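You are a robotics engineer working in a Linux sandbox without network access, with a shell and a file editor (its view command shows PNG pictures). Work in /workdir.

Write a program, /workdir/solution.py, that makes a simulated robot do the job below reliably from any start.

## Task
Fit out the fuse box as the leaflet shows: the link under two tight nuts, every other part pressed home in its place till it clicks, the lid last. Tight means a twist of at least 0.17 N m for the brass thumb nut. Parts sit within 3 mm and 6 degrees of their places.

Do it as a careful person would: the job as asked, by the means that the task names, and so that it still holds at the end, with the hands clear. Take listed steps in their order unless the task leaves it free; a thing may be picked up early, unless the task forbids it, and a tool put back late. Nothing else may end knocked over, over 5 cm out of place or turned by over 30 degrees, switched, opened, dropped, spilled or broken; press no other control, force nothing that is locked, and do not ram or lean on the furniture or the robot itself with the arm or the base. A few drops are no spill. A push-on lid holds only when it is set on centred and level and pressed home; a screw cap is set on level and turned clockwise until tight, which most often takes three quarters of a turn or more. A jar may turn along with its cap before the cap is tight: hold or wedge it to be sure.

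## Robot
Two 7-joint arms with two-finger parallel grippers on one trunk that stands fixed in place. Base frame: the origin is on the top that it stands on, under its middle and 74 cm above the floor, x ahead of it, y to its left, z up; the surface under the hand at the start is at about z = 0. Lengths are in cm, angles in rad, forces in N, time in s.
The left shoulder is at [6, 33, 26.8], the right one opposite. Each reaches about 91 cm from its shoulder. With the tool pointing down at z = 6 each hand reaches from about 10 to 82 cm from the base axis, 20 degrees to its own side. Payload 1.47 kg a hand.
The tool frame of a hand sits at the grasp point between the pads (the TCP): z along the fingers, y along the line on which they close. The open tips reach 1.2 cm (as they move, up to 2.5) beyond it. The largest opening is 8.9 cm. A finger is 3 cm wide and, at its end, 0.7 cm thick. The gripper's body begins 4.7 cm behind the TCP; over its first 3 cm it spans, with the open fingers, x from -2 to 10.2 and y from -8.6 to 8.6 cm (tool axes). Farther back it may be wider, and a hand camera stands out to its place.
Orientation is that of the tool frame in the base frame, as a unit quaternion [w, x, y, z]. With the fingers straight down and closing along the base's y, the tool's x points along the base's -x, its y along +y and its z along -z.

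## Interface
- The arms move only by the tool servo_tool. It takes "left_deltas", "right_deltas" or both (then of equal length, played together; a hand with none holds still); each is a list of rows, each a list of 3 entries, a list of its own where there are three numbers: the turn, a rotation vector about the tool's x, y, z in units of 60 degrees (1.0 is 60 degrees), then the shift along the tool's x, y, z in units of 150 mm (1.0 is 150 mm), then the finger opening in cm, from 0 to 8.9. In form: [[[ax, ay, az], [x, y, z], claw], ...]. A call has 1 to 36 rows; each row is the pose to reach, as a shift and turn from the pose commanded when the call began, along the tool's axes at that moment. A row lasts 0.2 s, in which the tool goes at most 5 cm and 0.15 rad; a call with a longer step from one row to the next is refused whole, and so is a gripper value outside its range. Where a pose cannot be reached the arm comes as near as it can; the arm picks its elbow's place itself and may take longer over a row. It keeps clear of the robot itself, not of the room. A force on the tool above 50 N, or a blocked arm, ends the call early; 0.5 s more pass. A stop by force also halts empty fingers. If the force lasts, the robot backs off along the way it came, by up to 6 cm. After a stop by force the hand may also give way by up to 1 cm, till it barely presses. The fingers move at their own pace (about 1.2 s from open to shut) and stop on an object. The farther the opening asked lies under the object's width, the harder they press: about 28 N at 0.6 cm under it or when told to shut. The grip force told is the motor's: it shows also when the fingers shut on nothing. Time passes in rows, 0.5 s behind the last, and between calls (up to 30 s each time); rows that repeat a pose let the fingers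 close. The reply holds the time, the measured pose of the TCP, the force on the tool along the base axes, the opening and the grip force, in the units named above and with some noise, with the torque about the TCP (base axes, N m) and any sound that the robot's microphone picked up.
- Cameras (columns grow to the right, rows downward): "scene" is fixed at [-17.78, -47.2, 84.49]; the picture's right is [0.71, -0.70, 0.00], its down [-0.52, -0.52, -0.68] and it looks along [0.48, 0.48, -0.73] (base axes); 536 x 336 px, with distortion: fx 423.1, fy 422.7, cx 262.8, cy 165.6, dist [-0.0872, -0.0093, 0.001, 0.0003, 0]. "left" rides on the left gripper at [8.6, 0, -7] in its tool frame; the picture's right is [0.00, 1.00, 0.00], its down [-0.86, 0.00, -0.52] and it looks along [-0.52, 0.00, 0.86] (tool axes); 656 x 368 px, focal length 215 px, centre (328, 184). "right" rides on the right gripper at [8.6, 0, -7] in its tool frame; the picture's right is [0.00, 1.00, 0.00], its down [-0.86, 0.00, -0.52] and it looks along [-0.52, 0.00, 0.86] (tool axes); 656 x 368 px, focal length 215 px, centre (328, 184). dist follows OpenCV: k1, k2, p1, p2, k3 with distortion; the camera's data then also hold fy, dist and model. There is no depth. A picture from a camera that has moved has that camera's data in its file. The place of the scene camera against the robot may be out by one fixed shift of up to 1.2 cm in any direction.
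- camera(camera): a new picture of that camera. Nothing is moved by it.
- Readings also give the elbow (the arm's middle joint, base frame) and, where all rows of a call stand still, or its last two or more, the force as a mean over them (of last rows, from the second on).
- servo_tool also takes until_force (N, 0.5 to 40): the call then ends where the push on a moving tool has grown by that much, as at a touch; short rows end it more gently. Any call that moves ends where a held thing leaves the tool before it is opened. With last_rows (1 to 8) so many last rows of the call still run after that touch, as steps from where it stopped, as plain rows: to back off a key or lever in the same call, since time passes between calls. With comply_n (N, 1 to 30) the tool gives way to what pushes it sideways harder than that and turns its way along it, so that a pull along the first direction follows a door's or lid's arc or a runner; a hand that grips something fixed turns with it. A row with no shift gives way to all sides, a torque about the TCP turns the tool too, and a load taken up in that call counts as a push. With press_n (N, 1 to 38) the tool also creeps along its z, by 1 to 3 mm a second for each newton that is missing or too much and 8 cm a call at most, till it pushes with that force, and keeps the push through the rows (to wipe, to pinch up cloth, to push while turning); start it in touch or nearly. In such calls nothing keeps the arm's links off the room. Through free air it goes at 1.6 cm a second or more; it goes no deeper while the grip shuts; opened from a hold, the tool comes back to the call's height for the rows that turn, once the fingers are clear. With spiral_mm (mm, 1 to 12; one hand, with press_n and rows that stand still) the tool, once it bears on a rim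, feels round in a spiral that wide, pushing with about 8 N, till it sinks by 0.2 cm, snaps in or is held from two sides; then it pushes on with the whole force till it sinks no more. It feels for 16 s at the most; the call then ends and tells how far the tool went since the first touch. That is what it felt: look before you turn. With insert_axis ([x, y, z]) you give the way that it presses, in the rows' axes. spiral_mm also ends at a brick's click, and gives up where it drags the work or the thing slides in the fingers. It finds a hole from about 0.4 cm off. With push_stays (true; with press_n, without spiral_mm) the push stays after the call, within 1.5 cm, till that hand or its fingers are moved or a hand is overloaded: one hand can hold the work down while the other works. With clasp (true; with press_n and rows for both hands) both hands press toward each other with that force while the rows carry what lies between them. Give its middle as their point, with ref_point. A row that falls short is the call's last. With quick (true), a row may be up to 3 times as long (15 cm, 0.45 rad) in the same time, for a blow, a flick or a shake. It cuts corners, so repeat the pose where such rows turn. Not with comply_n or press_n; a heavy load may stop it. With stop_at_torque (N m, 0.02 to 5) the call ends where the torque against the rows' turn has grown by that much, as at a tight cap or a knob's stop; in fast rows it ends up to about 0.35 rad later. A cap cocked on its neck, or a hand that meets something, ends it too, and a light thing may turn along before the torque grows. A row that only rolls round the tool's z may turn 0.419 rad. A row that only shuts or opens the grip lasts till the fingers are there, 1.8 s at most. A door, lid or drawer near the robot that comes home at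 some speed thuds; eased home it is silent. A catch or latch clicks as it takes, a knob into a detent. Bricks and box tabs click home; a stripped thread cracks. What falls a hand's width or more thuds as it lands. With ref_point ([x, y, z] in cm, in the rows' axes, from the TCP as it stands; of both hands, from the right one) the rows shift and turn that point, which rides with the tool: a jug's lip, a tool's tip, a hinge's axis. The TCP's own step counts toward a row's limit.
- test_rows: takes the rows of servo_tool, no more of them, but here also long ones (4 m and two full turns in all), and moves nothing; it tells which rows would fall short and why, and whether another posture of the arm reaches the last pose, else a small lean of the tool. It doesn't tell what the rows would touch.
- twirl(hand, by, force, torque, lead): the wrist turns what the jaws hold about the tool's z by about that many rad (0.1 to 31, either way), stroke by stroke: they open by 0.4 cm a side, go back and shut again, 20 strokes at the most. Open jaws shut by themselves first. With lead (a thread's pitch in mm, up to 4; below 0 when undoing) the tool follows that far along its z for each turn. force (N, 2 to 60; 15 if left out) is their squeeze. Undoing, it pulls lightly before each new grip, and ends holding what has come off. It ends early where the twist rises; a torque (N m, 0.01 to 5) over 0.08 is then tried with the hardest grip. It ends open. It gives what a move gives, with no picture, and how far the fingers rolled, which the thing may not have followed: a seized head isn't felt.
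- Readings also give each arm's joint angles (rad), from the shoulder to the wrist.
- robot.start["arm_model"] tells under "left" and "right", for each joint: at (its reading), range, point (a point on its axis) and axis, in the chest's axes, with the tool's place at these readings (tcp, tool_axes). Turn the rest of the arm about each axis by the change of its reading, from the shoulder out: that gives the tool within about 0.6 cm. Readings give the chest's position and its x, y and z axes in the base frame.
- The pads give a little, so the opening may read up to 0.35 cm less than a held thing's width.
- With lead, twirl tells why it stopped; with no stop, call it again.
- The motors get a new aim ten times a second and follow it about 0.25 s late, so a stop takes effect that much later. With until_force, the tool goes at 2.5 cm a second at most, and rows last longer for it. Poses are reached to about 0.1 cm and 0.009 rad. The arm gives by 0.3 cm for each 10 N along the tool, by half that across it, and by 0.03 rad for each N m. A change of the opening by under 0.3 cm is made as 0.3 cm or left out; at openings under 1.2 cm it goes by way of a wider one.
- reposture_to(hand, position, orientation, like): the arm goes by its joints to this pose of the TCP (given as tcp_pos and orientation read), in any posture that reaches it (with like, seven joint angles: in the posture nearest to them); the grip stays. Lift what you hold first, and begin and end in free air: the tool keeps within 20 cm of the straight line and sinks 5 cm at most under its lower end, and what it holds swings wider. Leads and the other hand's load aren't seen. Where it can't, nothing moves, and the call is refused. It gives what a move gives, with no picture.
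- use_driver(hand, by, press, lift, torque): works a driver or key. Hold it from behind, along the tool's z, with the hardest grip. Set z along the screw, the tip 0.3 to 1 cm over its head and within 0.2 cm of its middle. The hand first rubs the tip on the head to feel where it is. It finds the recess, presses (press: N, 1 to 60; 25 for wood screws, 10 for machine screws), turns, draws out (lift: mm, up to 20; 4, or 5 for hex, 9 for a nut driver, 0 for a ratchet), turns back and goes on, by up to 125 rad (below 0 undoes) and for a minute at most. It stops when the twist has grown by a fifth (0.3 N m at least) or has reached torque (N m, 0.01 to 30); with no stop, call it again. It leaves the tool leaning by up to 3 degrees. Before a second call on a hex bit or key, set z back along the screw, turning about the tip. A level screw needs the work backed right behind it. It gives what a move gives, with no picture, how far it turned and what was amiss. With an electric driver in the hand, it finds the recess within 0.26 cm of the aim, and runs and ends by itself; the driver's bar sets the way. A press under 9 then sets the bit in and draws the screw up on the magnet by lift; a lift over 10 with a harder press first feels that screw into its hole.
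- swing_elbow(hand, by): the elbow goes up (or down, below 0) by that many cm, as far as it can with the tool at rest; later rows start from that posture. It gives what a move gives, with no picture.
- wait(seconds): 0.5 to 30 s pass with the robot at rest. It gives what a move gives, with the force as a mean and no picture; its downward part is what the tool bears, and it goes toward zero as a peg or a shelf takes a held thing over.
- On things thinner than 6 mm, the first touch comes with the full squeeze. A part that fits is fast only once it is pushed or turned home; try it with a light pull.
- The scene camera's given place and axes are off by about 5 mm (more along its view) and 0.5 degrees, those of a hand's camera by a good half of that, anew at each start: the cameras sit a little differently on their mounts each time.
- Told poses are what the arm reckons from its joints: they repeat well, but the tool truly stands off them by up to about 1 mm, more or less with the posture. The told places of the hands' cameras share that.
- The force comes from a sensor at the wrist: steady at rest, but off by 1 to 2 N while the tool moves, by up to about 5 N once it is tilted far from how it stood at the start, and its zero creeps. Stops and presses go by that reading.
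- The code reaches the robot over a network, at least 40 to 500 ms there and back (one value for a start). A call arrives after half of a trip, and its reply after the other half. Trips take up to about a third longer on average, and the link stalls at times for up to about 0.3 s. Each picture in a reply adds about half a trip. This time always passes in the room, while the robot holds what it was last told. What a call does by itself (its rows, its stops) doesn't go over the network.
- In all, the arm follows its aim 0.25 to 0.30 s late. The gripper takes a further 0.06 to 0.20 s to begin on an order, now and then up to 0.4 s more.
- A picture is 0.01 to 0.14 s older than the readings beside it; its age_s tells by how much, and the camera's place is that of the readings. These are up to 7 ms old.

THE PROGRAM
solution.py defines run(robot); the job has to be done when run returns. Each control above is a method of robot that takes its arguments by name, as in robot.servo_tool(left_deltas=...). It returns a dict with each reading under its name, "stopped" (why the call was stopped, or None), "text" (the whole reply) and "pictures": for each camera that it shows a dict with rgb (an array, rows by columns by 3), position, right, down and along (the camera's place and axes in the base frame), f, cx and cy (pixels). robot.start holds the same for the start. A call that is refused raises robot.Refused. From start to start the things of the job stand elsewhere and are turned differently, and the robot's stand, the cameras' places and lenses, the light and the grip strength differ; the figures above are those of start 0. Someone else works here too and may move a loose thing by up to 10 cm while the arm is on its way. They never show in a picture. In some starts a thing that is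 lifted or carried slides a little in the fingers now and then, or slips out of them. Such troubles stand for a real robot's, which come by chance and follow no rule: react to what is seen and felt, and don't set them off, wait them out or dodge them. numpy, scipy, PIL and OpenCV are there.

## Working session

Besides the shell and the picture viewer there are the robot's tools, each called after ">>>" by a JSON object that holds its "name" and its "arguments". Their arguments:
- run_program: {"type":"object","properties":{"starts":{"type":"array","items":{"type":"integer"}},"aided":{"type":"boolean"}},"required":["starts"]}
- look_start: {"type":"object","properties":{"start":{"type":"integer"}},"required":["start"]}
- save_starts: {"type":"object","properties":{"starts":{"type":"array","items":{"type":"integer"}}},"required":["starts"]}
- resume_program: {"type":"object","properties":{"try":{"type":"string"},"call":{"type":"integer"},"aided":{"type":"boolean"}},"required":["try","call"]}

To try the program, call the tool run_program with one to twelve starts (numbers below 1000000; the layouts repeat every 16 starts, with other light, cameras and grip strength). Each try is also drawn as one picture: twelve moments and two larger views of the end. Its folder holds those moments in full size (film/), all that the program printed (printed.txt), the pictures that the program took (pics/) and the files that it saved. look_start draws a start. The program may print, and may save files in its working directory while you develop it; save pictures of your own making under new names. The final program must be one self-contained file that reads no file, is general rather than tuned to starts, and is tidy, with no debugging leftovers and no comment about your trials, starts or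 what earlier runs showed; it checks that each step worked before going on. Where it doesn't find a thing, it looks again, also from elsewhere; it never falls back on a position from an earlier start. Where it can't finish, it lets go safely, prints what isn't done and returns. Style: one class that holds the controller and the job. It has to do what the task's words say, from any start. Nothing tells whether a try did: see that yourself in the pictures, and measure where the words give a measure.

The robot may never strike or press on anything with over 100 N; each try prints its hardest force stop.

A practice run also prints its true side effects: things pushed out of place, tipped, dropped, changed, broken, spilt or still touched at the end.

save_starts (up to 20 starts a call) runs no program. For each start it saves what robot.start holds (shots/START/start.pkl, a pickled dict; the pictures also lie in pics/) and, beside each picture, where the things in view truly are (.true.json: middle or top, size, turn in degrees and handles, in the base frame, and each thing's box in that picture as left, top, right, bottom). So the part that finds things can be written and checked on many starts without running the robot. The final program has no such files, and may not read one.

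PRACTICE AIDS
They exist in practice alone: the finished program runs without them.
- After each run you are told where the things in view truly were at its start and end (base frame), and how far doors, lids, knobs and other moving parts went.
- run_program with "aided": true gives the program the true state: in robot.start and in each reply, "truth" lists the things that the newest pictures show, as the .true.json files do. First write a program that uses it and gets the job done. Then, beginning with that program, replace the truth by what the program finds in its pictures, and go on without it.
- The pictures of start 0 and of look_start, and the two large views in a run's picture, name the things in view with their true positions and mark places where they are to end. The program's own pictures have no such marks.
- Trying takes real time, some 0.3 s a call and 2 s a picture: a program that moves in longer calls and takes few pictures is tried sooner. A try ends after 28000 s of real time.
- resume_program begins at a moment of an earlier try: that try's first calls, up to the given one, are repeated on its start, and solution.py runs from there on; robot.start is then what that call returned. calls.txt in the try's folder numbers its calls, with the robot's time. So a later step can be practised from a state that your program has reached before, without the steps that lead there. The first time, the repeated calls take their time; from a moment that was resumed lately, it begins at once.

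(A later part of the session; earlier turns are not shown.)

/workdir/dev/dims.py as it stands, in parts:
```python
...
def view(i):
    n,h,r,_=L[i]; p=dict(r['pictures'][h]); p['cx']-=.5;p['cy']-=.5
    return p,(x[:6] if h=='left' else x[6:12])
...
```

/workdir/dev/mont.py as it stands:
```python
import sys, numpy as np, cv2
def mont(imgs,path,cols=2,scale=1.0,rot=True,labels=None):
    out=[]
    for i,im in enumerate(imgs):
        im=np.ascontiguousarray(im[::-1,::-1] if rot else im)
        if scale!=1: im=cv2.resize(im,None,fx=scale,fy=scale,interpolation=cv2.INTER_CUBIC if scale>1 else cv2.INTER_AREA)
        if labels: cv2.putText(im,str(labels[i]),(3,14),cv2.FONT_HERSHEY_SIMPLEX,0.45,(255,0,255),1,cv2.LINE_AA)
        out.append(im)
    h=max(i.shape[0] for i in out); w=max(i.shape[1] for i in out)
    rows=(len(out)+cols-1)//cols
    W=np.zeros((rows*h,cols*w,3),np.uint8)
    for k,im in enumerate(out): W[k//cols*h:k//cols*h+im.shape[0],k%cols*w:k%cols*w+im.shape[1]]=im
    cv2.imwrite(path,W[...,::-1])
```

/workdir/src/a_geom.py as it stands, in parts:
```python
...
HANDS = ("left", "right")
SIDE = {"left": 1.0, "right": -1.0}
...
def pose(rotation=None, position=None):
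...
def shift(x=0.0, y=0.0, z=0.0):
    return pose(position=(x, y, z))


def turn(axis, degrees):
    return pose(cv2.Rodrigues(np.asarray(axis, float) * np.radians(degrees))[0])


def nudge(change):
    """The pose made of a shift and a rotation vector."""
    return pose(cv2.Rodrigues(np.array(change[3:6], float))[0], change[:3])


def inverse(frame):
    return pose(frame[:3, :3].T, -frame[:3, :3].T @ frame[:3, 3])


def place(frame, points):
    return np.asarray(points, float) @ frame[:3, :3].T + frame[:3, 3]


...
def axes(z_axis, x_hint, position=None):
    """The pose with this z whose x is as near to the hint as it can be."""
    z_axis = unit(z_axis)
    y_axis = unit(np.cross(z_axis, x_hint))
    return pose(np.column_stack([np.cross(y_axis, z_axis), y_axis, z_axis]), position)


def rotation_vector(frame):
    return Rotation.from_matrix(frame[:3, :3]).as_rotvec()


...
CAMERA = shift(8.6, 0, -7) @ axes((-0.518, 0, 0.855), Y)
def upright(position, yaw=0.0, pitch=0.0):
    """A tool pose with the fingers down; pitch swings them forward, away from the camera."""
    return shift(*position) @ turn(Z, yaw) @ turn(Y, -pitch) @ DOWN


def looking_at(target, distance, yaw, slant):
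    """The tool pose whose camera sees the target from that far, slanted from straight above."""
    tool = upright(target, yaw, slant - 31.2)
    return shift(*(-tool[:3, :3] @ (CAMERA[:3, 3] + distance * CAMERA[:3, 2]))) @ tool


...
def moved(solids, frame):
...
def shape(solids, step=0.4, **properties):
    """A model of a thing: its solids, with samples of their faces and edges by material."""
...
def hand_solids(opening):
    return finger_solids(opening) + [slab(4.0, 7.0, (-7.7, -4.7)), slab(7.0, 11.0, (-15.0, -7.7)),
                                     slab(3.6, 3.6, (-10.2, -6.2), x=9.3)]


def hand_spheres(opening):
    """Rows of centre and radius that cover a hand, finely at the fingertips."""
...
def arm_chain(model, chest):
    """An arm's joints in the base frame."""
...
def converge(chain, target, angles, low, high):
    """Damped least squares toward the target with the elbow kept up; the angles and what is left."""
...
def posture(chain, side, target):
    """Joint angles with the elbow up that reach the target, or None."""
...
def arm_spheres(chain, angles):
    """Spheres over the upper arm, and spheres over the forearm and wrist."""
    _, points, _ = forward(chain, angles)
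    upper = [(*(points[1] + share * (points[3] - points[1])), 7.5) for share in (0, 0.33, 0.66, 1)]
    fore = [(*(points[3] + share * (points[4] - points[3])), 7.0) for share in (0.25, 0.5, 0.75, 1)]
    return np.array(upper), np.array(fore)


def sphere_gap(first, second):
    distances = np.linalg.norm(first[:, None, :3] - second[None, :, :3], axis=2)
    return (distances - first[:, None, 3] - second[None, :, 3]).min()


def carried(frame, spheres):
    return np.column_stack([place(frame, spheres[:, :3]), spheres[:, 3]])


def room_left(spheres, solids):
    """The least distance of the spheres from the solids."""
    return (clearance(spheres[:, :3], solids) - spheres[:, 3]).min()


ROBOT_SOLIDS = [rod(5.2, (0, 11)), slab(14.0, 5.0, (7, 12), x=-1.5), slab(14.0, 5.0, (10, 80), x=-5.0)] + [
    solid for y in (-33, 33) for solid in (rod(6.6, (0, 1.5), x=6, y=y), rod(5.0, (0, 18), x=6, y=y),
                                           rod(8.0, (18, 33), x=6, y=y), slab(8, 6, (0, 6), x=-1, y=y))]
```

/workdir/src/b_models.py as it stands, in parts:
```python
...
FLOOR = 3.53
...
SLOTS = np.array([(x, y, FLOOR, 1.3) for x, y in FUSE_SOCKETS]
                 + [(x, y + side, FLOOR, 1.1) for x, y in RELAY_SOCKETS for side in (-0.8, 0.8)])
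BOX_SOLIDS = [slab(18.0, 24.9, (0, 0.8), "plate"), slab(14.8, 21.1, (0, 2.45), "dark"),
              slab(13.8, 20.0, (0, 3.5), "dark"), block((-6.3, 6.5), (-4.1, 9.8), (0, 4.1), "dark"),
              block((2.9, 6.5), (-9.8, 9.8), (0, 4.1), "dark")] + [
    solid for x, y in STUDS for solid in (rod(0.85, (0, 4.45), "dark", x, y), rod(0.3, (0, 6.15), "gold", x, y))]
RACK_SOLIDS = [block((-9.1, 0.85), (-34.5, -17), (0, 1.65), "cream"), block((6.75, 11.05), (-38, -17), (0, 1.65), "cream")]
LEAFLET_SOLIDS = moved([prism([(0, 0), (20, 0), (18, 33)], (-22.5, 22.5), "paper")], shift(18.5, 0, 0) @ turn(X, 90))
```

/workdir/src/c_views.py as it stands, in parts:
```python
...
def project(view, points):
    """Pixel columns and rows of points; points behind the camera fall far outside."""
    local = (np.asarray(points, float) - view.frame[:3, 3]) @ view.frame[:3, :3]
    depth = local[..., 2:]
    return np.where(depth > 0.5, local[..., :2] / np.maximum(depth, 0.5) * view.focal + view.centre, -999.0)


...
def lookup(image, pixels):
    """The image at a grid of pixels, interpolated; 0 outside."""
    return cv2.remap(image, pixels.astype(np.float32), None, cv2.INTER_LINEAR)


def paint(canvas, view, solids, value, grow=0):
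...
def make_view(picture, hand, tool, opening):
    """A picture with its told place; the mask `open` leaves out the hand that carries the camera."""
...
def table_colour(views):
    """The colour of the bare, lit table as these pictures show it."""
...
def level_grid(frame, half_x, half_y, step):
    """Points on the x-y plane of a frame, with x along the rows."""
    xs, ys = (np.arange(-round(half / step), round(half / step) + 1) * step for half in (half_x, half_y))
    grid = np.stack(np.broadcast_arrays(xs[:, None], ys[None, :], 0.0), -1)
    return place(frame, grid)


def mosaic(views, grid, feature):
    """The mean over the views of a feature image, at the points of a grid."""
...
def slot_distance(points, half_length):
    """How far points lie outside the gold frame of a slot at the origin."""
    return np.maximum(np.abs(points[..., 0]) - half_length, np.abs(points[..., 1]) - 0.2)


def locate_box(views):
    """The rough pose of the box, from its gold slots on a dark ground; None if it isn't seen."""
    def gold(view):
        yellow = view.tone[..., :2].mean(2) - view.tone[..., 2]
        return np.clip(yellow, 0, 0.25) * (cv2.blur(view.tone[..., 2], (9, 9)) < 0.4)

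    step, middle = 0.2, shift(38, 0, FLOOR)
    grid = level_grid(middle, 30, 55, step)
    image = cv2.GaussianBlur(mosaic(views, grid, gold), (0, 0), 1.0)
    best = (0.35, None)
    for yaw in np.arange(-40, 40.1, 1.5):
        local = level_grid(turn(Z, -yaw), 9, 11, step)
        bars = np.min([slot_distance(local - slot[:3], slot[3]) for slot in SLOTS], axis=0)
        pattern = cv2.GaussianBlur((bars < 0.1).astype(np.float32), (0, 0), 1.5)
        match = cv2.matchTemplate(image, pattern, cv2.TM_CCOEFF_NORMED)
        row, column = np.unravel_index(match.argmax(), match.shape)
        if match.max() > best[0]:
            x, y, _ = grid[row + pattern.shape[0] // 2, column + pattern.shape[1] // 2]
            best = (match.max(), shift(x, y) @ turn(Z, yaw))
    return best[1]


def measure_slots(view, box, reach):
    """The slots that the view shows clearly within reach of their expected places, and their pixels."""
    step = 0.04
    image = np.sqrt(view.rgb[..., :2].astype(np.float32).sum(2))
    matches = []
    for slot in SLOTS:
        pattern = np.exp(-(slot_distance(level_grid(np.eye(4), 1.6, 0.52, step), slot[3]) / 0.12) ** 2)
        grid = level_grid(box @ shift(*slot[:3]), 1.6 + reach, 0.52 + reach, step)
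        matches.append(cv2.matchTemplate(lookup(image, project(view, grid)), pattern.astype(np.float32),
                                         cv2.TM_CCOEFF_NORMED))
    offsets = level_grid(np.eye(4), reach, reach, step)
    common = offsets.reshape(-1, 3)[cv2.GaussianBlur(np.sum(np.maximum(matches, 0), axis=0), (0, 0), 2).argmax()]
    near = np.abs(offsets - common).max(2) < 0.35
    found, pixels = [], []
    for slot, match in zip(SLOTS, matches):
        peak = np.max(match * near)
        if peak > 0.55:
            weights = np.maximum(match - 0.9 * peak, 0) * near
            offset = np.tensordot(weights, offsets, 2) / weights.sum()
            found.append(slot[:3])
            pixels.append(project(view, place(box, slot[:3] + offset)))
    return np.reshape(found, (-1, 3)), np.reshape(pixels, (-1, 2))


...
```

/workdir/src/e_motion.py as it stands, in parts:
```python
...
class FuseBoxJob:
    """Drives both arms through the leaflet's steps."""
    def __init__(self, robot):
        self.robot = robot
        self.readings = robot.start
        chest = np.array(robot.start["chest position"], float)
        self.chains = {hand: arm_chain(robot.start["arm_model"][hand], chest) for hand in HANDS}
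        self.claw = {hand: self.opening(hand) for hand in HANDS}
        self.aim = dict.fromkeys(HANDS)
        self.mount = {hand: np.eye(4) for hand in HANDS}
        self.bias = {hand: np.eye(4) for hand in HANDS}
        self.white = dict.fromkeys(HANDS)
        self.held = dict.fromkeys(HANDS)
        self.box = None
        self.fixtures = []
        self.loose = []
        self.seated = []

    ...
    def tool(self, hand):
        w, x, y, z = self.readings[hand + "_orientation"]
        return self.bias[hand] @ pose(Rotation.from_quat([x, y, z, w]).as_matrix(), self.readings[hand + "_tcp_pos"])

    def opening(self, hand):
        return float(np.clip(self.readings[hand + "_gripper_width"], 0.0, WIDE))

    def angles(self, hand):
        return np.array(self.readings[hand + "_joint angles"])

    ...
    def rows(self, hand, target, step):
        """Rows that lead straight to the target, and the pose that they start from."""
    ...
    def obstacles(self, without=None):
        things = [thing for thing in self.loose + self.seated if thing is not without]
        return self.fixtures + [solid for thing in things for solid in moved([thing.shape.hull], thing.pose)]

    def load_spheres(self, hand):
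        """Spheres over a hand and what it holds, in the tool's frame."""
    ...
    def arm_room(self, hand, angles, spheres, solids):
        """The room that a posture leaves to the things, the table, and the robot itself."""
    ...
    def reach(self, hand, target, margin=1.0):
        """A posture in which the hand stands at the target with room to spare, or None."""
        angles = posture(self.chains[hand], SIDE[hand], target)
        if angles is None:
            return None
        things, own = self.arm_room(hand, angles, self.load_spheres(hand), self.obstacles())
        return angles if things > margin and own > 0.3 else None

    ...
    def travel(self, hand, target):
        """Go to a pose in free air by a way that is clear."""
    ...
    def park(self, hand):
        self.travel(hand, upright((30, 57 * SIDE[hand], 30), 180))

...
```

```bash
cd /workdir && cat > dev/lib.py <<'E'
import sys,glob,json,pickle,time,numpy as np,cv2
sys.path.insert(0,'/workdir/dev')
from mont import mont
np.set_printoptions(precision=3,suppress=True,linewidth=200)
_src=''.join(open(f).read() for f in sorted(glob.glob('/workdir/src/*.py')))
open('/workdir/dev/_all.py','w').write(_src)
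from _all import *
def load_pic(path):
    p=json.load(open(path[:-4]+'.json')); p['rgb']=np.ascontiguousarray(cv2.imread(path)[...,::-1]); return p
def view_of(path,hand,opening=8.9):
    p=load_pic(path); told=axes(p['along'],p['right'],p['position'])
    v=make_view(p,hand,told@inverse(CAMERA),opening); return v
E
cat > /tmp/t.py <<'E'
from lib import *
vs=[view_of('runs/009_start3/pics/002_left.png','left'),view_of('runs/009_start3/pics/004_right.png','right')]
for v in vs: w=table_colour([v]); print(w); v.tone=v.rgb/w
def gold(view):
        yellow = view.tone[..., :2].mean(2) - view.tone[..., 2]
        return np.clip(yellow, 0, 0.25) * (cv2.blur(view.tone[..., 2], (9, 9)) < 0.4)
grid = level_grid(shift(38,0,FLOOR), 30, 55, .2)
im=mosaic(vs,grid,gold)
print(locate_box(vs))
mont([vs[0].rgb*vs[0].open[...,None].astype(np.uint8),vs[1].rgb*vs[1].open[...,None].astype(np.uint8),np.repeat((im*1000).clip(0,255).astype(np.uint8)[...,None],3,2)],'v/a.png',2)
E
PYTHONPATH=dev python3 /tmp/t.py
```

```text
Traceback (most recent call last):
  File "/tmp/t.py", line 1, in <module>
    from lib import *
  File "/workdir/dev/lib.py", line 1, in <module>
    import sys,glob,json,pickle,time,numpy as np,cv2
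ModuleNotFoundError: No module named 'cv2'
```

View /workdir/v/a.png

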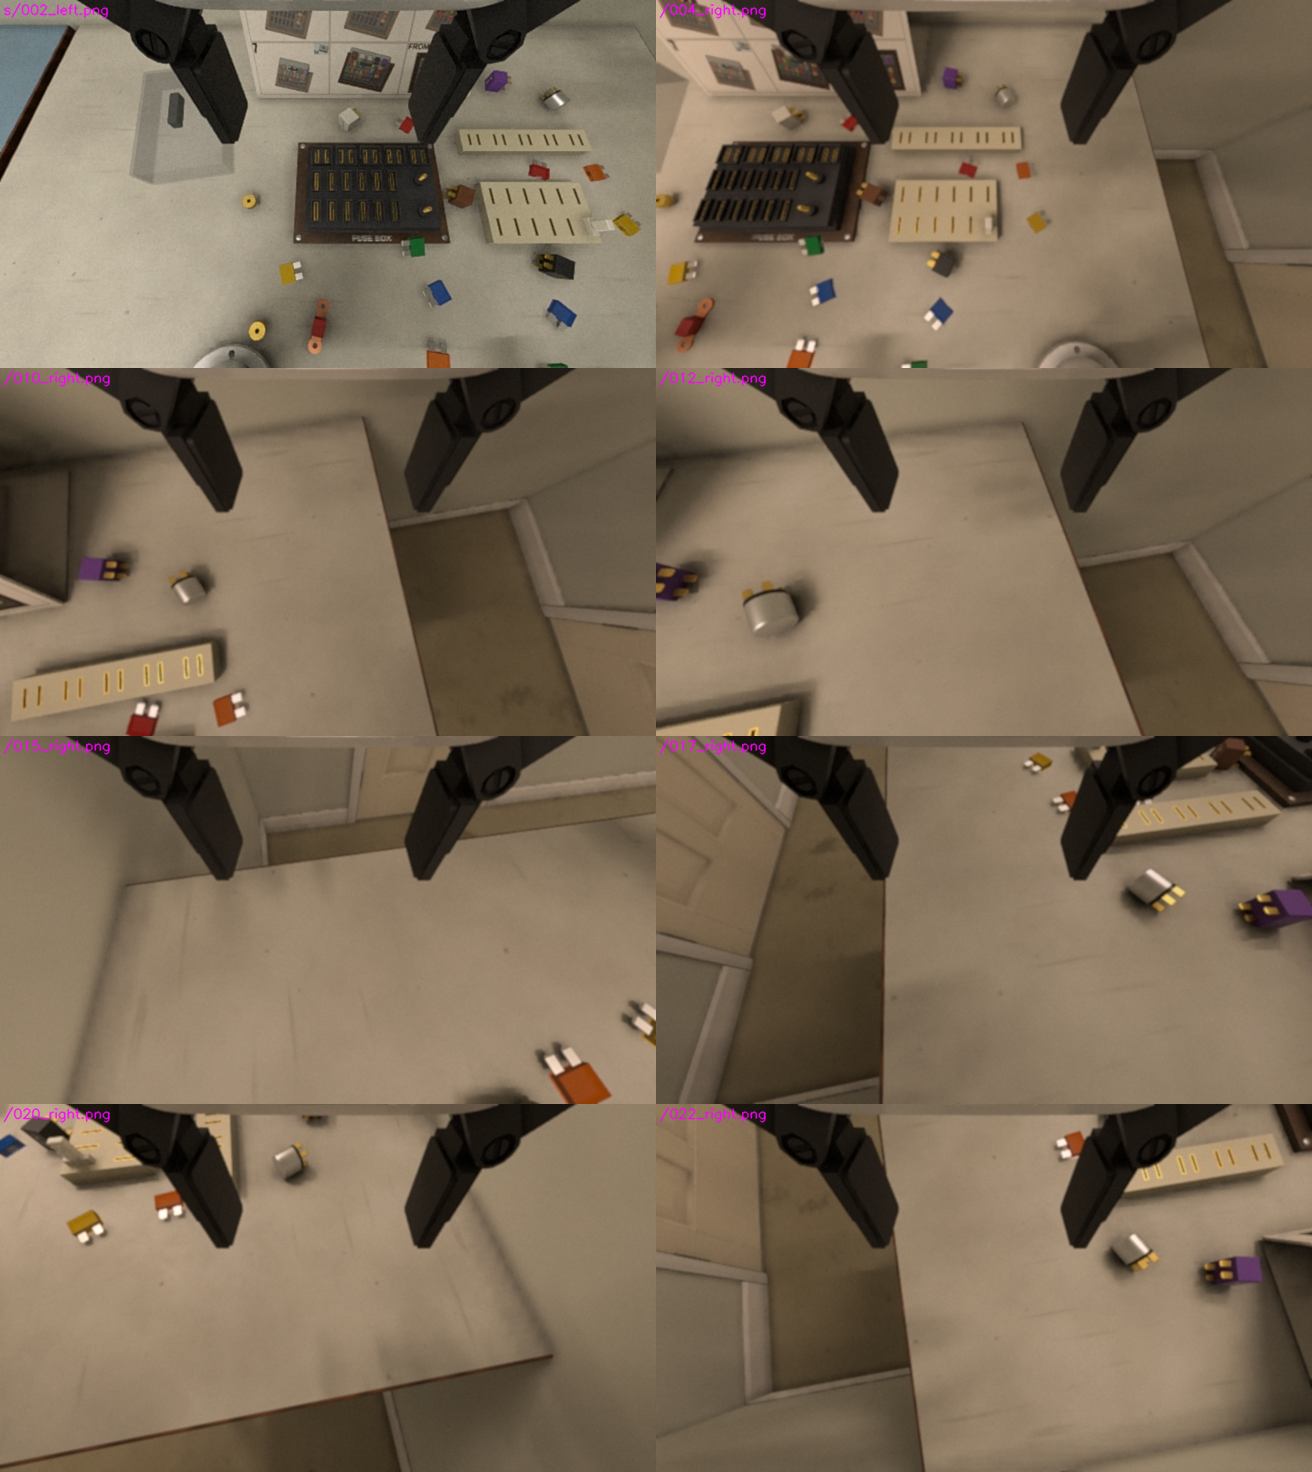

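```bash
cd /workdir && cat > py <<'E'
#!/usr/bin/env bash
cd /workdir; PYTHONPATH=$PYTHONPATH:/workdir/dev OMP_NUM_THREADS=1 OPENBLAS_NUM_THREADS=1 exec python3 "$@"
E
chmod +x py; ./py /tmp/t.py
```

```text
[152. 144. 123.]
[158. 137. 112.]
[[  0.766   0.643   0.     48.2  ]
 [ -0.643   0.766   0.    -35.   ]
 [  0.      0.      1.      0.   ]
 [  0.      0.      0.      1.   ]]
```

View /workdir/v/a.png

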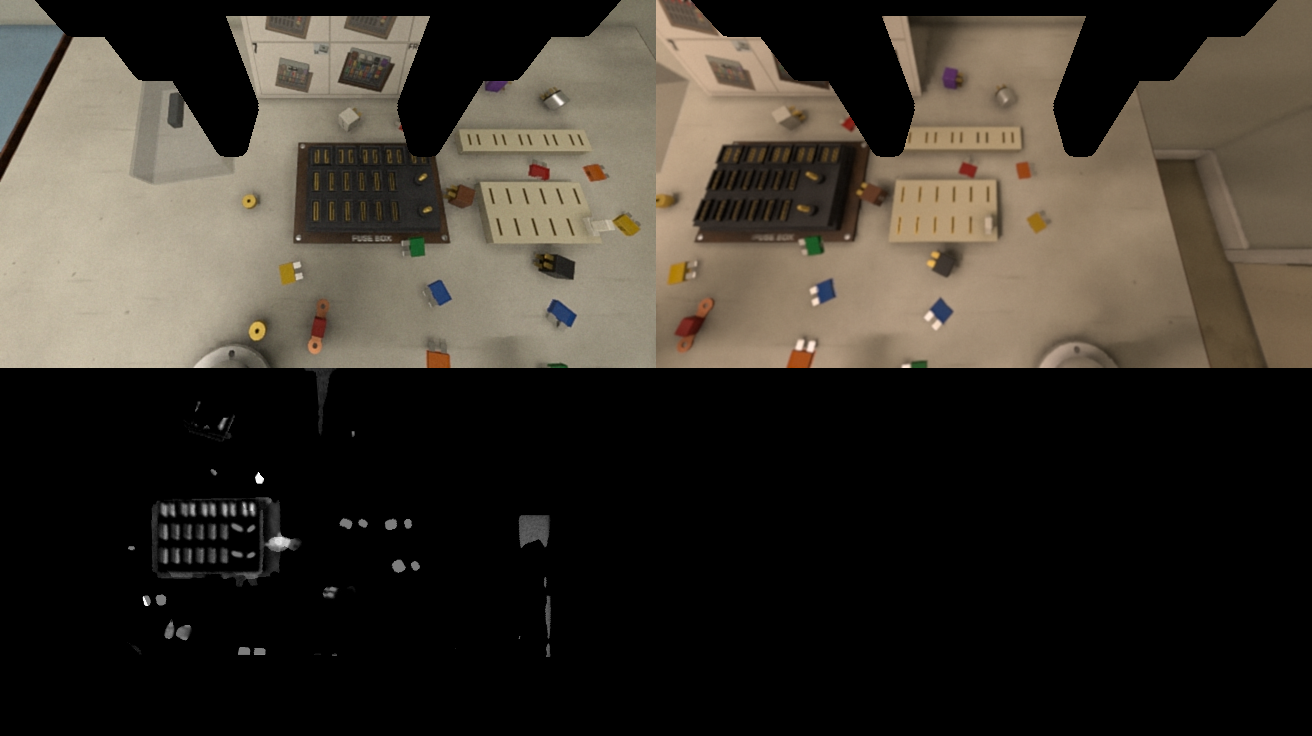

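```bash
cd /workdir && ./py - <<'E'
s=open('src/c_views.py').read()
a=s.index('def locate_box'); b=s.index('def measure_slots')
s=s[:a]+'''def correlate(image, pattern, noise):
    """Normalised correlation that stays low where the image is flatter than the noise."""
    pattern = (pattern - pattern.mean()).astype(np.float32)
    flat = np.full_like(pattern, 1 / pattern.size)
    mean, square = (cv2.matchTemplate(power, flat, cv2.TM_CCORR) for power in (image, image ** 2))
    spread = np.sqrt(np.maximum(square - mean ** 2, 0) + noise ** 2)
    return cv2.matchTemplate(image, pattern, cv2.TM_CCORR) / (spread * pattern.std() * pattern.size)


def locate_box(views):
    """The rough pose of the box, from its gold slots on a dark ground; None if it isn't seen."""
    def dark(view):
        return (cv2.blur(view.tone[..., 2], (7, 7)) < 0.5).astype(np.float32)

    def gold(view):
        return np.clip(view.tone[..., :2].mean(2) - view.tone[..., 2], 0, 0.25) * dark(view)

    step = 0.2
    grid = level_grid(shift(38, 0, FLOOR), 32, 60, step)
    darkness, glint = (cv2.GaussianBlur(mosaic(views, grid, feature), (0, 0), 1.0) for feature in (dark, gold))
    best = (0.85, None)
    for yaw in np.arange(-30, 30.1, 1.5):
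        local = level_grid(turn(Z, -yaw), 12, 15, step)
        bars = np.min([slot_distance(local - slot[:3], slot[3]) for slot in SLOTS], axis=0)
        plate = (np.abs(local[..., 0]) < 8.2) & (np.abs(local[..., 1]) < 11.4)
        match = (correlate(glint, cv2.GaussianBlur((bars < 0.1).astype(np.float32), (0, 0), 1.5), 0.005)
                 + correlate(darkness, plate.astype(float), 0.1))
        row, column = np.unravel_index(match.argmax(), match.shape)
        if match.max() > best[0]:
            x, y, _ = grid[row + plate.shape[0] // 2, column + plate.shape[1] // 2]
            best = (match.max(), shift(x, y) @ turn(Z, yaw))
    return best[1]


'''+s[b:]
s=s.replace('''        matches.append(cv2.matchTemplate(lookup(image, project(view, grid)), pattern.astype(np.float32),
                                         cv2.TM_CCOEFF_NORMED))''','''        matches.append(correlate(lookup(image, project(view, grid)), pattern, 0.1))''')
open('src/c_views.py','w').write(s)
E
cat > /tmp/t.py <<'E'
from lib import *
import _all
src=open('src/c_views.py').read()
vs=[view_of('runs/009_start3/pics/002_left.png','left'),view_of('runs/009_start3/pics/004_right.png','right')]
for v in vs: w=table_colour([v]); v.tone=v.rgb/w
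t=time.time();b=locate_box(vs);print(b,time.time()-t)
for v in vs: print(len(measure_slots(v,b,1.12)[0]))
import inspect
exec(inspect.getsource(locate_box).replace('return best[1]','return best').replace('0.85','0'))
for s in range(16):
    vs=[view_of(glob.glob(f'shots/{s}/pics/*_{h}.png')[0],h) for h in HANDS]
    for v in vs: w=table_colour([v]); v.tone=v.rgb/w
    sc,b=locate_box(vs); print(s,round(sc,2),b[:2,3],np.degrees(rotation_vector(b)[2]).round(1))
E
./py /tmp/t.py
```

```text
[[ 1.   0.   0.  34.8]
 [ 0.   1.   0.  13.4]
 [ 0.   0.   1.   0. ]
 [ 0.   0.   0.   1. ]] 1.2732996940612793
22
21
0 1.58 [34.8  3. ] 0.0
1 0.63 [31.6  4.2] -21.0
2 1.52 [34.6 13.2] 0.0
3 1.63 [35.  13.2] 0.0
4 1.52 [ 35.2 -17. ] 0.0
5 1.44 [34.8  2.6] 0.0
6 0.81 [ 35.2 -26.8] -1.5
7 1.49 [35.  23.2] -1.5
8 1.58 [29.8  3.2] 0.0
9 1.53 [35.   7.4] 0.0
10 1.53 [35. 13.] 0.0
11 1.36 [34.8 -1.6] -1.5
12 1.7 [35.2 12.8] 0.0
13 1.52 [35.2  8. ] 0.0
14 1.55 [35.  13.2] 0.0
15 1.53 [35. 13.] 0.0
```

```bash
cd /workdir && cat > mk <<'E'
#!/usr/bin/env bash
cd /workdir; cat src/*.py "$@" > solution.py; python3 -m py_compile solution.py && wc -l solution.py
E
chmod +x mk; ./mk dev/gather1.py
```

```text
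772 solution.py
```

>>> {"name": "run_program", "arguments": {"starts": [3], "aided": true}}

```text
start 3: the program ran to its end; ended at 182 s after 106 calls; force stops 0; side effects: none; picture: runs/010_start3/film.png
truly, at the start (base frame, cm): copper link middle [14.6, 21.2, 0.8], turned -102.0 degrees; brass thumb nut middle [32.6, 33.0, 0.8], turned 77.0 degrees; brass thumb nut middle [14.2, 29.7, 0.8], turned -92.0 degrees; brown relay middle [33.6, -1.7, 1.4], turned 65.0 degrees; white relay middle [48.6, 15.7, 1.4], turned -51.0 degrees; round flasher middle [53.3, -24.3, 1.4], turned -72.0 degrees; black relay middle [22.8, -13.9, 1.4], turned 65.0 degrees; purple relay middle [57.3, -14.4, 1.4], turned -102.0 degrees; red fuse middle [38.8, -17.7, 0.5], turned -20.0 degrees; yellow fuse middle [29.2, -29.5, 0.5], turned -60.0 degrees; green fuse middle [8.5, -10.8, 0.5], turned 94.0 degrees; blue fuse middle [18.6, 3.8, 0.5], turned 114.0 degrees; orange fuse middle [38.2, -27.9, 0.5], turned -82.0 degrees; green fuse middle [25.3, 6.7, 1.0], turned 180.0 degrees; orange fuse middle [10.9, 4.8, 0.5], turned -7.0 degrees; yellow fuse middle [21.6, 25.5, 0.5], turned -76.0 degrees
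truly, at the end (base frame, cm): copper link middle [14.6, 21.2, 0.8], turned -102.0 degrees; brass thumb nut middle [32.6, 33.0, 0.8], turned 77.0 degrees; brass thumb nut middle [14.2, 29.7, 0.8], turned -92.0 degrees; brown relay middle [33.6, -1.7, 1.4], turned 65.0 degrees; white relay middle [48.6, 15.7, 1.4], turned -51.0 degrees; round flasher middle [53.3, -24.3, 1.4], turned -72.0 degrees; black relay middle [22.8, -13.9, 1.4], turned 65.0 degrees; purple relay middle [57.3, -14.4, 1.4], turned -102.0 degrees; red fuse middle [38.8, -17.7, 0.5], turned -20.0 degrees; yellow fuse middle [29.2, -29.5, 0.5], turned -60.0 degrees; green fuse middle [8.5, -10.8, 0.5], turned 94.0 degrees; blue fuse middle [18.6, 3.8, 0.5], turned 114.0 degrees; orange fuse middle [38.2, -27.9, 0.5], turned -82.0 degrees; green fuse middle [25.3, 6.7, 1.0], turned 180.0 degrees; orange fuse middle [10.9, 4.8, 0.5], turned -7.0 degrees; yellow fuse middle [21.6, 25.5, 0.5], turned -76.0 degrees
box [34.8 13.4] [34.995 13.033  0.009] 0.027552845294938493 16 [0, 2, 2, 2, 0, 0, 0, 2, 2, 1, 2, 2, 0, 0, 0, 1]
left [ 0.032 -0.046  0.106] [-0.001 -0.002 -0.001] [ 0.001 -0.05  -0.002] [152. 144. 123.]
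right [-0.215  0.068  0.1  ] [ 0.004 -0.002 -0.002] [-0.001  0.05  -0.005] [159. 138. 112.]
```

```bash
cd /workdir && cat > dev/mock.py <<'E'
from lib import *
class Mock:
    """kinematics only"""
    class Refused(Exception): pass
    def __init__(s,n):
        s.start=pickle.load(open(f'/workdir/shots/{n}/start.pkl','rb')); s.r=dict(s.start); s.r['stopped']=None
        s.ch={h:arm_chain(s.start['arm_model'][h],np.array(s.start['chest position'])) for h in HANDS}; s.log=[]
    def T(s,h):
        w,x,y,z=s.r[h+'_orientation']; return pose(Rotation.from_quat([x,y,z,w]).as_matrix(),s.r[h+'_tcp_pos'])
    def set(s,h,T,q):
        x,y,z,w=Rotation.from_matrix(T[:3,:3]).as_quat(); s.r=dict(s.r); s.r.update({h+'_orientation':[w,x,y,z],h+'_tcp_pos':T[:3,3].tolist(),h+'_joint angles':list(q)})
    def reposture_to(s,hand,position,orientation,like):
        w,x,y,z=orientation; s.set(hand,pose(Rotation.from_quat([x,y,z,w]).as_matrix(),position),like); s.log.append('swing'); return s.r
    def servo_tool(s,**k):
        for h in HANDS:
            if h+'_deltas' in k:
                T0=s.T(h); q=np.array(s.r[h+'_joint angles']); c=s.ch[h]
                for a,b,cl in k[h+'_deltas']:
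                    T=T0@nudge([*np.array(b)*15,*np.array(a)*np.radians(60)]); q,e=converge(c,T,q,c.low,c.high)
                if e>5e-3: print('MOCK short',h,e)
                s.set(h,T,q); s.r[h+'_gripper_width']=cl
        s.log.append('glide'); return s.r
def truth(n):
    T={}
    for f in glob.glob(f'/workdir/shots/{n}/pics/*.true.json'):
        d=json.load(open(f)); d=d if isinstance(d,list) else d.get('things',d)
        for t in d: T[(t['name'],tuple(t['centre']))]=t
    return list(T.values())
E
cat > /tmp/t.py <<'E'
from mock import *
D=pickle.load(open('runs/010_start3/data.pkl','rb'))
m=Mock(3); j=FuseBoxJob(m); j.box=D['box']; j.fixtures=moved(BOX_SOLIDS + RACK_SOLIDS + LEAFLET_SOLIDS, j.box)
j.park('left');j.park('right')
print(len(D['cal']),len(D['survey']))
for t,vs in D['close']:
    h='left' if t['centre'][1]>-5 else 'right'
    y0=np.degrees(np.arctan2(t['centre'][1]-33*SIDE[h],t['centre'][0]-6)); o=[]
    for yaw in (180,70,290,0,125,235):
        T=looking_at(t['centre'],16,y0+yaw,25); q=posture(j.chains[h],SIDE[h],T)
        if q is None: o.append('noik'); continue
        a,b=j.arm_room(h,q,j.load_spheres(h),j.obstacles())
        try: j.travel(h,T); r='ok'
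        except Setback as e: r='noway'
        o.append(f'{a:.1f}/{b:.1f}{r}')
    j.park(h)
    print(t['name'],t['centre'],len(vs),o)
E
./py /tmp/t.py
```

```text
12 12
yellow fuse [29.2, -29.5, 0.5] 0 ['4.1/-3.4ok', '4.6/-2.1ok', '5.1/-2.1ok', '4.2/-1.7ok', '4.1/-3.2ok', '5.2/-3.2ok']
orange fuse [38.2, -27.9, 0.5] 2 ['4.1/0.5ok', '4.1/4.3ok', '4.1/4.3ok', '4.2/4.4ok', '4.1/2.2ok', '4.4/2.1ok']
round flasher [53.3, -24.3, 1.4] 2 ['5.0/8.7ok', '5.0/8.3ok', '5.0/8.3ok', '5.4/7.8ok', '5.0/8.8ok', '5.0/8.8ok']
red fuse [38.8, -17.7, 0.5] 2 ['4.1/3.7ok', '4.1/4.1ok', '4.1/4.1ok', '3.9/4.2ok', '4.1/3.9ok', '4.1/3.9ok']
purple relay [57.3, -14.4, 1.4] 0 ['0.1/7.3ok', '-0.2/10.3ok', '-0.1/10.6ok', '-1.2/12.1ok', '-0.7/7.9ok', '0.7/8.2ok']
black relay [22.8, -13.9, 1.4] 0 ['5.0/-3.1ok', '5.0/-1.4ok', '5.0/-1.4ok', '4.8/-0.1ok', '5.0/-2.3ok', '5.0/-2.3ok']
green fuse [8.5, -10.8, 0.5] 0 ['noik', '5.7/-2.3ok', '5.7/-2.3ok', '5.6/-1.8ok', '5.8/-4.4ok', '5.8/-4.4ok']
brown relay [33.6, -1.7, 1.4] 2 ['1.9/5.3ok', '1.7/9.2ok', '3.2/9.2ok', '2.6/8.8ok', '2.8/6.6ok', '1.7/6.7ok']
blue fuse [18.6, 3.8, 0.5] 2 ['4.0/-0.6ok', '4.6/3.5ok', '4.3/4.3ok', '3.7/4.5ok', '3.4/1.2ok', '5.7/1.2ok']
orange fuse [10.9, 4.8, 0.5] 1 ['5.7/-3.0ok', '5.7/1.2ok', '5.7/0.1noway', '5.6/-0.2ok', '5.7/-2.0ok', '5.7/-2.0ok']
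green fuse [25.3, 6.7, 1.0] 2 ['2.1/0.4ok', '2.1/4.6ok', '1.1/4.6ok', '2.2/4.7ok', '0.3/2.0ok', '2.9/2.0ok']
white relay [48.6, 15.7, 1.4] 2 ['3.0/6.5ok', '2.7/8.8ok', '2.5/8.8ok', '4.2/8.4ok', '2.5/8.0ok', '2.5/7.9ok']
copper link [14.6, 21.2, 0.8] 0 ['noik', 'noik', 'noik', '5.8/-2.1noway', 'noik', 'noik']
MOCK short left 0.025850481311029915
yellow fuse [21.6, 25.5, 0.5] 0 ['noik', '1.7/-2.7ok', '2.0/-2.9ok', '4.8/-3.6ok', 'noik', 'noik']
brass thumb nut [14.2, 29.7, 0.8] 0 ['noik', 'noik', 'noik', 'noik', 'noik', 'noik']
brass thumb nut [32.6, 33.0, 0.8] 1 ['4.2/-3.0ok', '5.6/-0.9ok', '5.2/-0.9ok', '4.1/1.1ok', '5.4/-2.5ok', '4.5/-2.5ok']
```

```bash
cd /workdir && cat > dev/x_reach.py <<'E'


def run(robot):
    import pickle
    j=FuseBoxJob(robot); rng=np.random.default_rng(0); out=[]
    j.park('right')
    j.travel('left',upright((32,15,20),90))
    for k in range(260):
        if k<170:
            r=rng.uniform(11,27); a=np.radians(rng.uniform(-110,60)); p=(6+r*np.cos(a),33+r*np.sin(a),rng.uniform(2.7,9))
        elif k<220:
            r=rng.uniform(8,20); a=np.radians(rng.uniform(-30,110)); p=(6+r*np.cos(a),-33+r*np.sin(a),rng.uniform(2.7,9))
        else:
            p=(rng.uniform(3,14),rng.uniform(-14,14),rng.uniform(2.7,9))
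        T=upright(p,rng.uniform(-90,270))
        q=posture(j.chains['left'],1,T)
        ch=inverse(j.tool('left'))@T
        r=robot.test_rows(left_deltas=[[(rotation_vector(ch)/np.radians(60)).tolist(),(ch[:3,3]/15).tolist(),4.0]])
        out.append((T,q,r['text']))
    pickle.dump((out,dict(j.readings)),open('reach.pkl','wb'))
E
./mk dev/x_reach.py
```

```text
747 solution.py
```

>>> {"name": "run_program", "arguments": {"starts": [0], "aided": true}}

```text
start 0: the program ran to its end; ended at 144 s after 262 calls; force stops 0; side effects: none; picture: runs/011_start0/film.png
truly, at the start (base frame, cm): copper link middle [18.3, 30.5, 0.8], turned -32.0 degrees; brass thumb nut middle [29.8, 21.4, 0.8], turned -161.0 degrees; brass thumb nut middle [26.3, 45.8, 0.8], turned -143.0 degrees; brown relay middle [36.9, -38.3, 1.4], turned -52.0 degrees; white relay middle [49.0, -8.0, 1.4], turned -95.0 degrees; round flasher middle [18.2, -20.5, 1.4], turned -172.0 degrees; black relay middle [53.7, -25.0, 1.4], turned -124.0 degrees; purple relay middle [51.0, 4.8, 1.4], turned -80.0 degrees; red fuse middle [37.5, -31.3, 0.5], turned 98.0 degrees; yellow fuse middle [15.6, -12.3, 0.5], turned -18.0 degrees; green fuse middle [20.5, -5.8, 0.5], turned -5.0 degrees; blue fuse middle [49.7, -15.7, 0.5], turned 91.0 degrees; orange fuse middle [17.8, 6.5, 0.5], turned -134.0 degrees; green fuse middle [44.9, 1.6, 1.0], turned 0.0 degrees; yellow fuse middle [13.6, -3.4, 0.5], turned -142.0 degrees; red fuse middle [62.9, -24.5, 0.5], turned -133.0 degrees
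truly, at the end (base frame, cm): copper link middle [18.3, 30.5, 0.8], turned -32.0 degrees; brass thumb nut middle [29.8, 21.4, 0.8], turned -161.0 degrees; brass thumb nut middle [26.3, 45.8, 0.8], turned -143.0 degrees; brown relay middle [36.9, -38.3, 1.4], turned -52.0 degrees; white relay middle [49.0, -8.0, 1.4], turned -95.0 degrees; round flasher middle [18.2, -20.5, 1.4], turned -172.0 degrees; black relay middle [53.7, -25.0, 1.4], turned -124.0 degrees; purple relay middle [51.0, 4.8, 1.4], turned -80.0 degrees; red fuse middle [37.5, -31.3, 0.5], turned 98.0 degrees; yellow fuse middle [15.6, -12.3, 0.5], turned -18.0 degrees; green fuse middle [20.5, -5.8, 0.5], turned -5.0 degrees; blue fuse middle [49.7, -15.7, 0.5], turned 91.0 degrees; orange fuse middle [17.8, 6.5, 0.5], turned -134.0 degrees; green fuse middle [44.9, 1.6, 1.0], turned 0.0 degrees; orange fuse middle [19.8, -42.1, 0.5], turned 125.0 degrees; yellow fuse middle [13.6, -3.4, 0.5], turned -142.0 degrees
```

```bash
cd /workdir && cat > /tmp/t.py <<'E'
from mock import *
import re,collections
out,rd=pickle.load(open('runs/011_start0/reach.pkl','rb'))
c=collections.Counter(re.sub(r'-?[\d.]+','#',o[2]) for o in out)
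for k,v in c.most_common(12): print(v,k[:330].replace('\n',' | '))
print([o[2] for o in out if 'every row' not in o[2]][0])
E
./py /tmp/t.py
```

```text
144 every row is in reach
23 left hand would fall short: row # (row #: joint #, # at its end (# is at the shoulder); short by # cm and # rad; another posture of the arm reaches the last pose)
21 left hand would fall short: row # (row #: the arm would meet the robot's body; short by # cm and # rad; no clear posture reaches the last pose from here; it does with the tool turned by [#, #, #] rad about the base axes)
17 left hand would fall short: row # (row #: the arm would meet the other arm; short by # cm and # rad; no clear posture reaches the last pose from here)
15 left hand would fall short: row # (row #: the arm would meet the other arm; short by # cm and # rad; no clear posture reaches the last pose from here; it does with the tool turned by [#, #, #] rad about the base axes)
12 left hand would fall short: row # (row #: the arm would meet the robot's body; short by # cm and # rad; no clear posture reaches the last pose from here)
9 left hand would fall short: row # (row #: joint #, # at its end (# is at the shoulder); short by # cm and # rad; no clear posture reaches the last pose from here; it does with the tool turned by [#, #, #] rad about the base axes)
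8 left hand would fall short: row # (row #: joint #, # at its end (# is at the shoulder); short by # cm and # rad; no clear posture reaches the last pose from here)
6 left hand would fall short: row # (row #: the arm would meet the robot's body; short by # cm and # rad; another posture of the arm reaches the last pose)
1 left hand would fall short: row # (row #: joint #, #, # at its end (# is at the shoulder); short by # cm and # rad; another posture of the arm reaches the last pose)
1 left hand would fall short: row # (row #: joint # at its end (# is at the shoulder); short by # cm and # rad; no clear posture reaches the last pose from here; it does with the tool turned by [#, #, #] rad about the base axes)
1 left hand would fall short: row # (row #: joint # at its end (# is at the shoulder); short by # cm and # rad; another posture of the arm reaches the last pose)
left hand would fall short: row 1 (row 1: joint 2, 7 at its end (1 is at the shoulder); short by 10.9 cm and 0.908 rad; another posture of the arm reaches the last pose)
```

```bash
cd /workdir && cat > /tmp/t.py <<'E'
from mock import *
out,rd=pickle.load(open('runs/011_start0/reach.pkl','rb'))
m=Mock(0); ch=m.ch['left']; cr=m.ch['right']; qr=np.array(rd['right_joint angles'])
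def st(t): return 'ok' if 'every row' in t else 'alt' if 'another posture' in t else 'NO'
def why(t): return 'body' if "robot's body" in t else 'other' if 'other arm' in t else 'joint' if 'joint' in t else ''
print('own base'); rows=[]
for T,q,t in out[:170]:
    r=np.hypot(T[0,3]-6,T[1,3]-33); cam=place(T,(9.2,0,-8)); rc=np.hypot(cam[0]-6,cam[1]-33)
    rows.append((r,rc,T[2,3],q is not None,st(t),why(t)))
rows.sort()
for lo in np.arange(11,27,2):
    R=[r for r in rows if lo<=r[0]<lo+2]
    print(lo,' '.join(f"{r[4]}{'' if r[3] else '*'}({r[1]:.0f})" for r in R if r[4]!='ok' or not r[3]),'| ok',sum(r[4]=='ok' and r[3] for r in R), 'min rc ok',min([r[1] for r in R if r[4]!='NO'],default=0).__round__())
print('other base'); rows=[]
for T,q,t in out[170:]:
    if q is None: rows.append((99,0,0,st(t),why(t))); continue
    sp=carried(T,hand_spheres(4.0)); up,fo=arm_spheres(ch,q); outer=np.vstack([sp,fo])
    rows.append((min(room_left(outer,ROBOT_SOLIDS[:3]+ROBOT_SOLIDS[3:7]),9),room_left(outer,ROBOT_SOLIDS[:3]),sphere_gap(np.vstack([outer[-24:],up]),np.vstack(arm_spheres(cr,qr))),st(t),why(t)))
rows.sort()
print(' '.join(f'{r[0]:.1f}/{r[2]:.0f}{"T" if r[0]==r[1] else ""}:{r[3]}' for r in rows))
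E
./py /tmp/t.py
```

```text
own base
11 NO*(19) NO*(16) NO*(18) NO*(12) NO*(19) NO*(19) NO*(17) NO*(19) NO*(15) NO*(8) NO*(8) NO*(3) NO*(15) NO*(21) NO*(21) NO*(7) NO*(18) alt*(20) NO*(7) alt*(20) NO*(19) alt*(21) NO*(15) NO*(13) alt*(22) alt*(22) | ok 0 min rc ok 20
13 alt*(9) NO*(4) NO*(18) alt*(22) alt*(23) NO*(7) alt*(21) alt*(22) NO*(13) alt*(23) | ok 0 min rc ok 9
15 alt*(14) ok*(13) NO*(19) ok*(21) alt*(16) alt*(21) ok*(16) ok*(17) alt*(23) ok*(14) alt*(25) ok*(25) ok*(13) NO*(8) ok*(11) alt*(9) | ok 0 min rc ok 9
17 ok*(15) ok*(20) alt*(20) alt*(26) alt*(26) alt*(11) ok*(25) NO*(9) ok*(26) NO*(9) ok*(13) alt*(9) alt*(21) ok*(26) ok*(27) ok*(12) | ok 2 min rc ok 9
19 alt*(21) ok*(22) alt*(12) alt(27) alt(17) | ok 21 min rc ok 11
21 alt(21) ok*(28) alt*(21) NO(31) alt(21) NO(31) | ok 20 min rc ok 13
23 NO(33) alt(24) | ok 26 min rc ok 14
25 NO(23) NO(31) NO(18) NO(18) NO(36) NO(34) | ok 14 min rc ok 16
other base
-6.2/-5:NO -6.0/-3:NO -5.8/-5:NO -5.8/-4:NO -5.7/4T:ok -5.4/-4:NO -5.0/13T:NO -4.7/-4:NO -4.7/16T:NO -4.6/11T:NO -4.6/-6T:NO -4.4/-3:NO -4.2/-1:NO -4.2/27T:NO -4.1/7T:ok -4.0/13T:ok -3.8/5T:ok -3.8/-1:NO -3.7/-3:NO -3.6/18T:NO -3.3/-1:NO -3.3/-0T:NO -3.2/23T:NO -3.1/5T:ok -3.0/-1:NO -2.9/-1:NO -2.9/-0T:NO -2.7/4T:ok -2.7/1T:NO -2.7/-2:NO -2.6/-0:NO -2.6/6T:ok -2.4/-1T:NO -2.3/27T:ok -2.3/18T:NO -2.3/5T:ok -2.0/13T:ok -1.9/-1T:NO -1.9/19T:NO -1.8/17T:ok -1.7/1:NO -1.6/13T:NO -1.5/18T:ok -1.5/28T:ok -1.4/2:NO -1.4/27T:NO -1.3/21T:NO -1.3/20T:ok -1.3/28T:ok -1.3/3:NO -1.3/6T:ok -1.3/1:NO -0.9/12T:ok -0.8/22T:ok -0.6/2:NO -0.5/27T:ok -0.5/2:NO -0.5/3:NO -0.4/20T:ok -0.3/8T:ok -0.3/2:NO -0.2/14T:ok -0.1/29T:ok 0.3/5:ok 0.3/19T:ok 0.4/17T:ok 0.8/2:NO 0.8/3:NO 0.8/1:ok 1.1/21T:ok 1.1/27T:ok 1.1/31T:ok 1.1/29T:ok 1.2/29T:ok 1.6/15T:ok 1.6/25T:ok 1.6/5T:ok 1.6/2:ok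 1.7/5:ok 2.3/32T:ok 2.7/4:ok 2.9/5T:ok 3.7/6T:ok 4.1/7:ok 4.7/7:ok 99.0/0:NO 99.0/0:NO 99.0/0:NO 99.0/0:NO 99.0/0:NO
```

```bash
cd /workdir && cat > /tmp/t.py <<'E'
from mock import *
BOX={0:(35,3),1:None,2:(35,13),3:(35,13),4:(35,-17),5:(35,3),6:(35,-27),7:(35,23),8:(30,3),9:(35,8),10:(35,13),11:(35,-2),12:(35,13),13:(35,8),14:(35,13),15:(35,13)}
for s in range(16):
    T=truth(s); o=[]
    for t in T:
        x,y,z=t['centre']; r=min(np.hypot(x-6,y-33),np.hypot(x-6,y+33)); r0=np.hypot(x,y)
        if r<13.5 or r0<13.5: o.append(f"{t['name'].split()[-1]}({x},{y}) r{min(r,r0):.1f}")
        elif BOX[s] and x-BOX[s][0]>14 and abs(y-BOX[s][1])<29: o.append(f"{t['name'].split()[-1]}L({x-BOX[s][0]:.1f},{y-BOX[s][1]:.1f})")
    print(s,len(T),' '.join(o))
print(T[0])
E
./py /tmp/t.py
```

```text
0 16 link(18.3,30.5) r12.6 relayL(18.7,-28.0) relayL(16.0,1.8) fuseL(14.7,-18.7) fuseL(27.9,-27.5)
1 16 link(3.9,19.7) r13.5 fuse(2.6,-9.0) r9.4 fuse(6.4,-23.4) r9.6 fuse(19.2,-32.5) r13.2
2 16 relayL(15.2,-12.9) fuseL(15.3,-20.9) fuseL(15.0,-26.4)
3 16 nut(14.2,29.7) r8.8 relayL(22.3,-27.4) fuse(10.9,4.8) r11.9
4 16 fuseL(16.8,-24.7) fuse(13.3,-24.6) r11.1 fuseL(15.0,-15.5)
5 16 
6 16 link(10.1,-3.7) r10.8 fuse(15.0,-28.2) r10.2 fuseL(17.0,-26.4)
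7 16 flasherL(19.0,-25.3)
8 16 relay(16.3,-35.0) r10.5 flasherL(14.7,-26.2) fuse(9.7,3.2) r10.2 fuse(2.7,-20.1) r13.3
9 16 nut(18.6,29.7) r13.0 relayL(18.9,-27.3)
10 16 relay(12.0,-1.9) r12.1 fuseL(15.7,-25.2) fuseL(15.3,-11.0)
11 16 nut(8.9,23.9) r9.6 relay(17.7,-28.5) r12.5 fuse(10.4,-20.8) r13.0
12 16 fuse(12.3,1.7) r12.4
13 16 
14 16 relay(14.7,-22.9) r13.3 relayL(19.4,-28.4) fuseL(15.9,-19.1)
15 16 relayL(14.8,-14.2)
{'name': 'brass thumb nut', 'centre': [21.9, 27.9, 0.8], 'size': [2.3, 2.2, 1.5], 'yaw': -71.0, 'tilt': 0, 'foot_top_z': [0.0, 1.5]}
```

```bash
cd /workdir && cat >> dev/lib.py <<'E'
def fat(d,white=None):
    v=SimpleNamespace(**d); v.maps={}
    v.open=np.ones(v.rgb.shape[:2],np.float32); paint(v.open,v,moved(hand_solids(v.opening)[:-1],v.tool),0.0,grow=9)
    if white is not None: v.tone=v.rgb/white[v.hand]
    return v
def wire(im,v,solids,col=(255,0,255),k=1):
    for s in solids:
        n=len(s.corners)//2
        for a,b in [(i,(i+1)%n) for i in range(n)]+[(n+i,n+(i+1)%n) for i in range(n)]+([] if s.smooth else [(i,n+i) for i in range(n)]):
            p=project(v,np.linspace(s.corners[a],s.corners[b],12)); p=p[p[:,0]>-900]
            if len(p)>1: cv2.polylines(im,[np.round(((p+.5)*k-.5).clip(-3000,3000)*16).astype(np.int32)],False,col,1,cv2.LINE_AA,4)
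    return im
E
cat > /tmp/t.py <<'E'
from lib import *
D=pickle.load(open('runs/010_start3/data.pkl','rb'))
S=moved(BOX_SOLIDS[:1]+RACK_SOLIDS+LEAFLET_SOLIDS,D['box'])
vs=[fat(d) for d in D['survey']]
mont([wire(vs[i].rgb.copy(),vs[i],S) for i in (0,1,6,7,2,4)],'v/a.png',2,labels=(0,1,6,7,2,4))
E
./py /tmp/t.py
```

```text
(no output)
```

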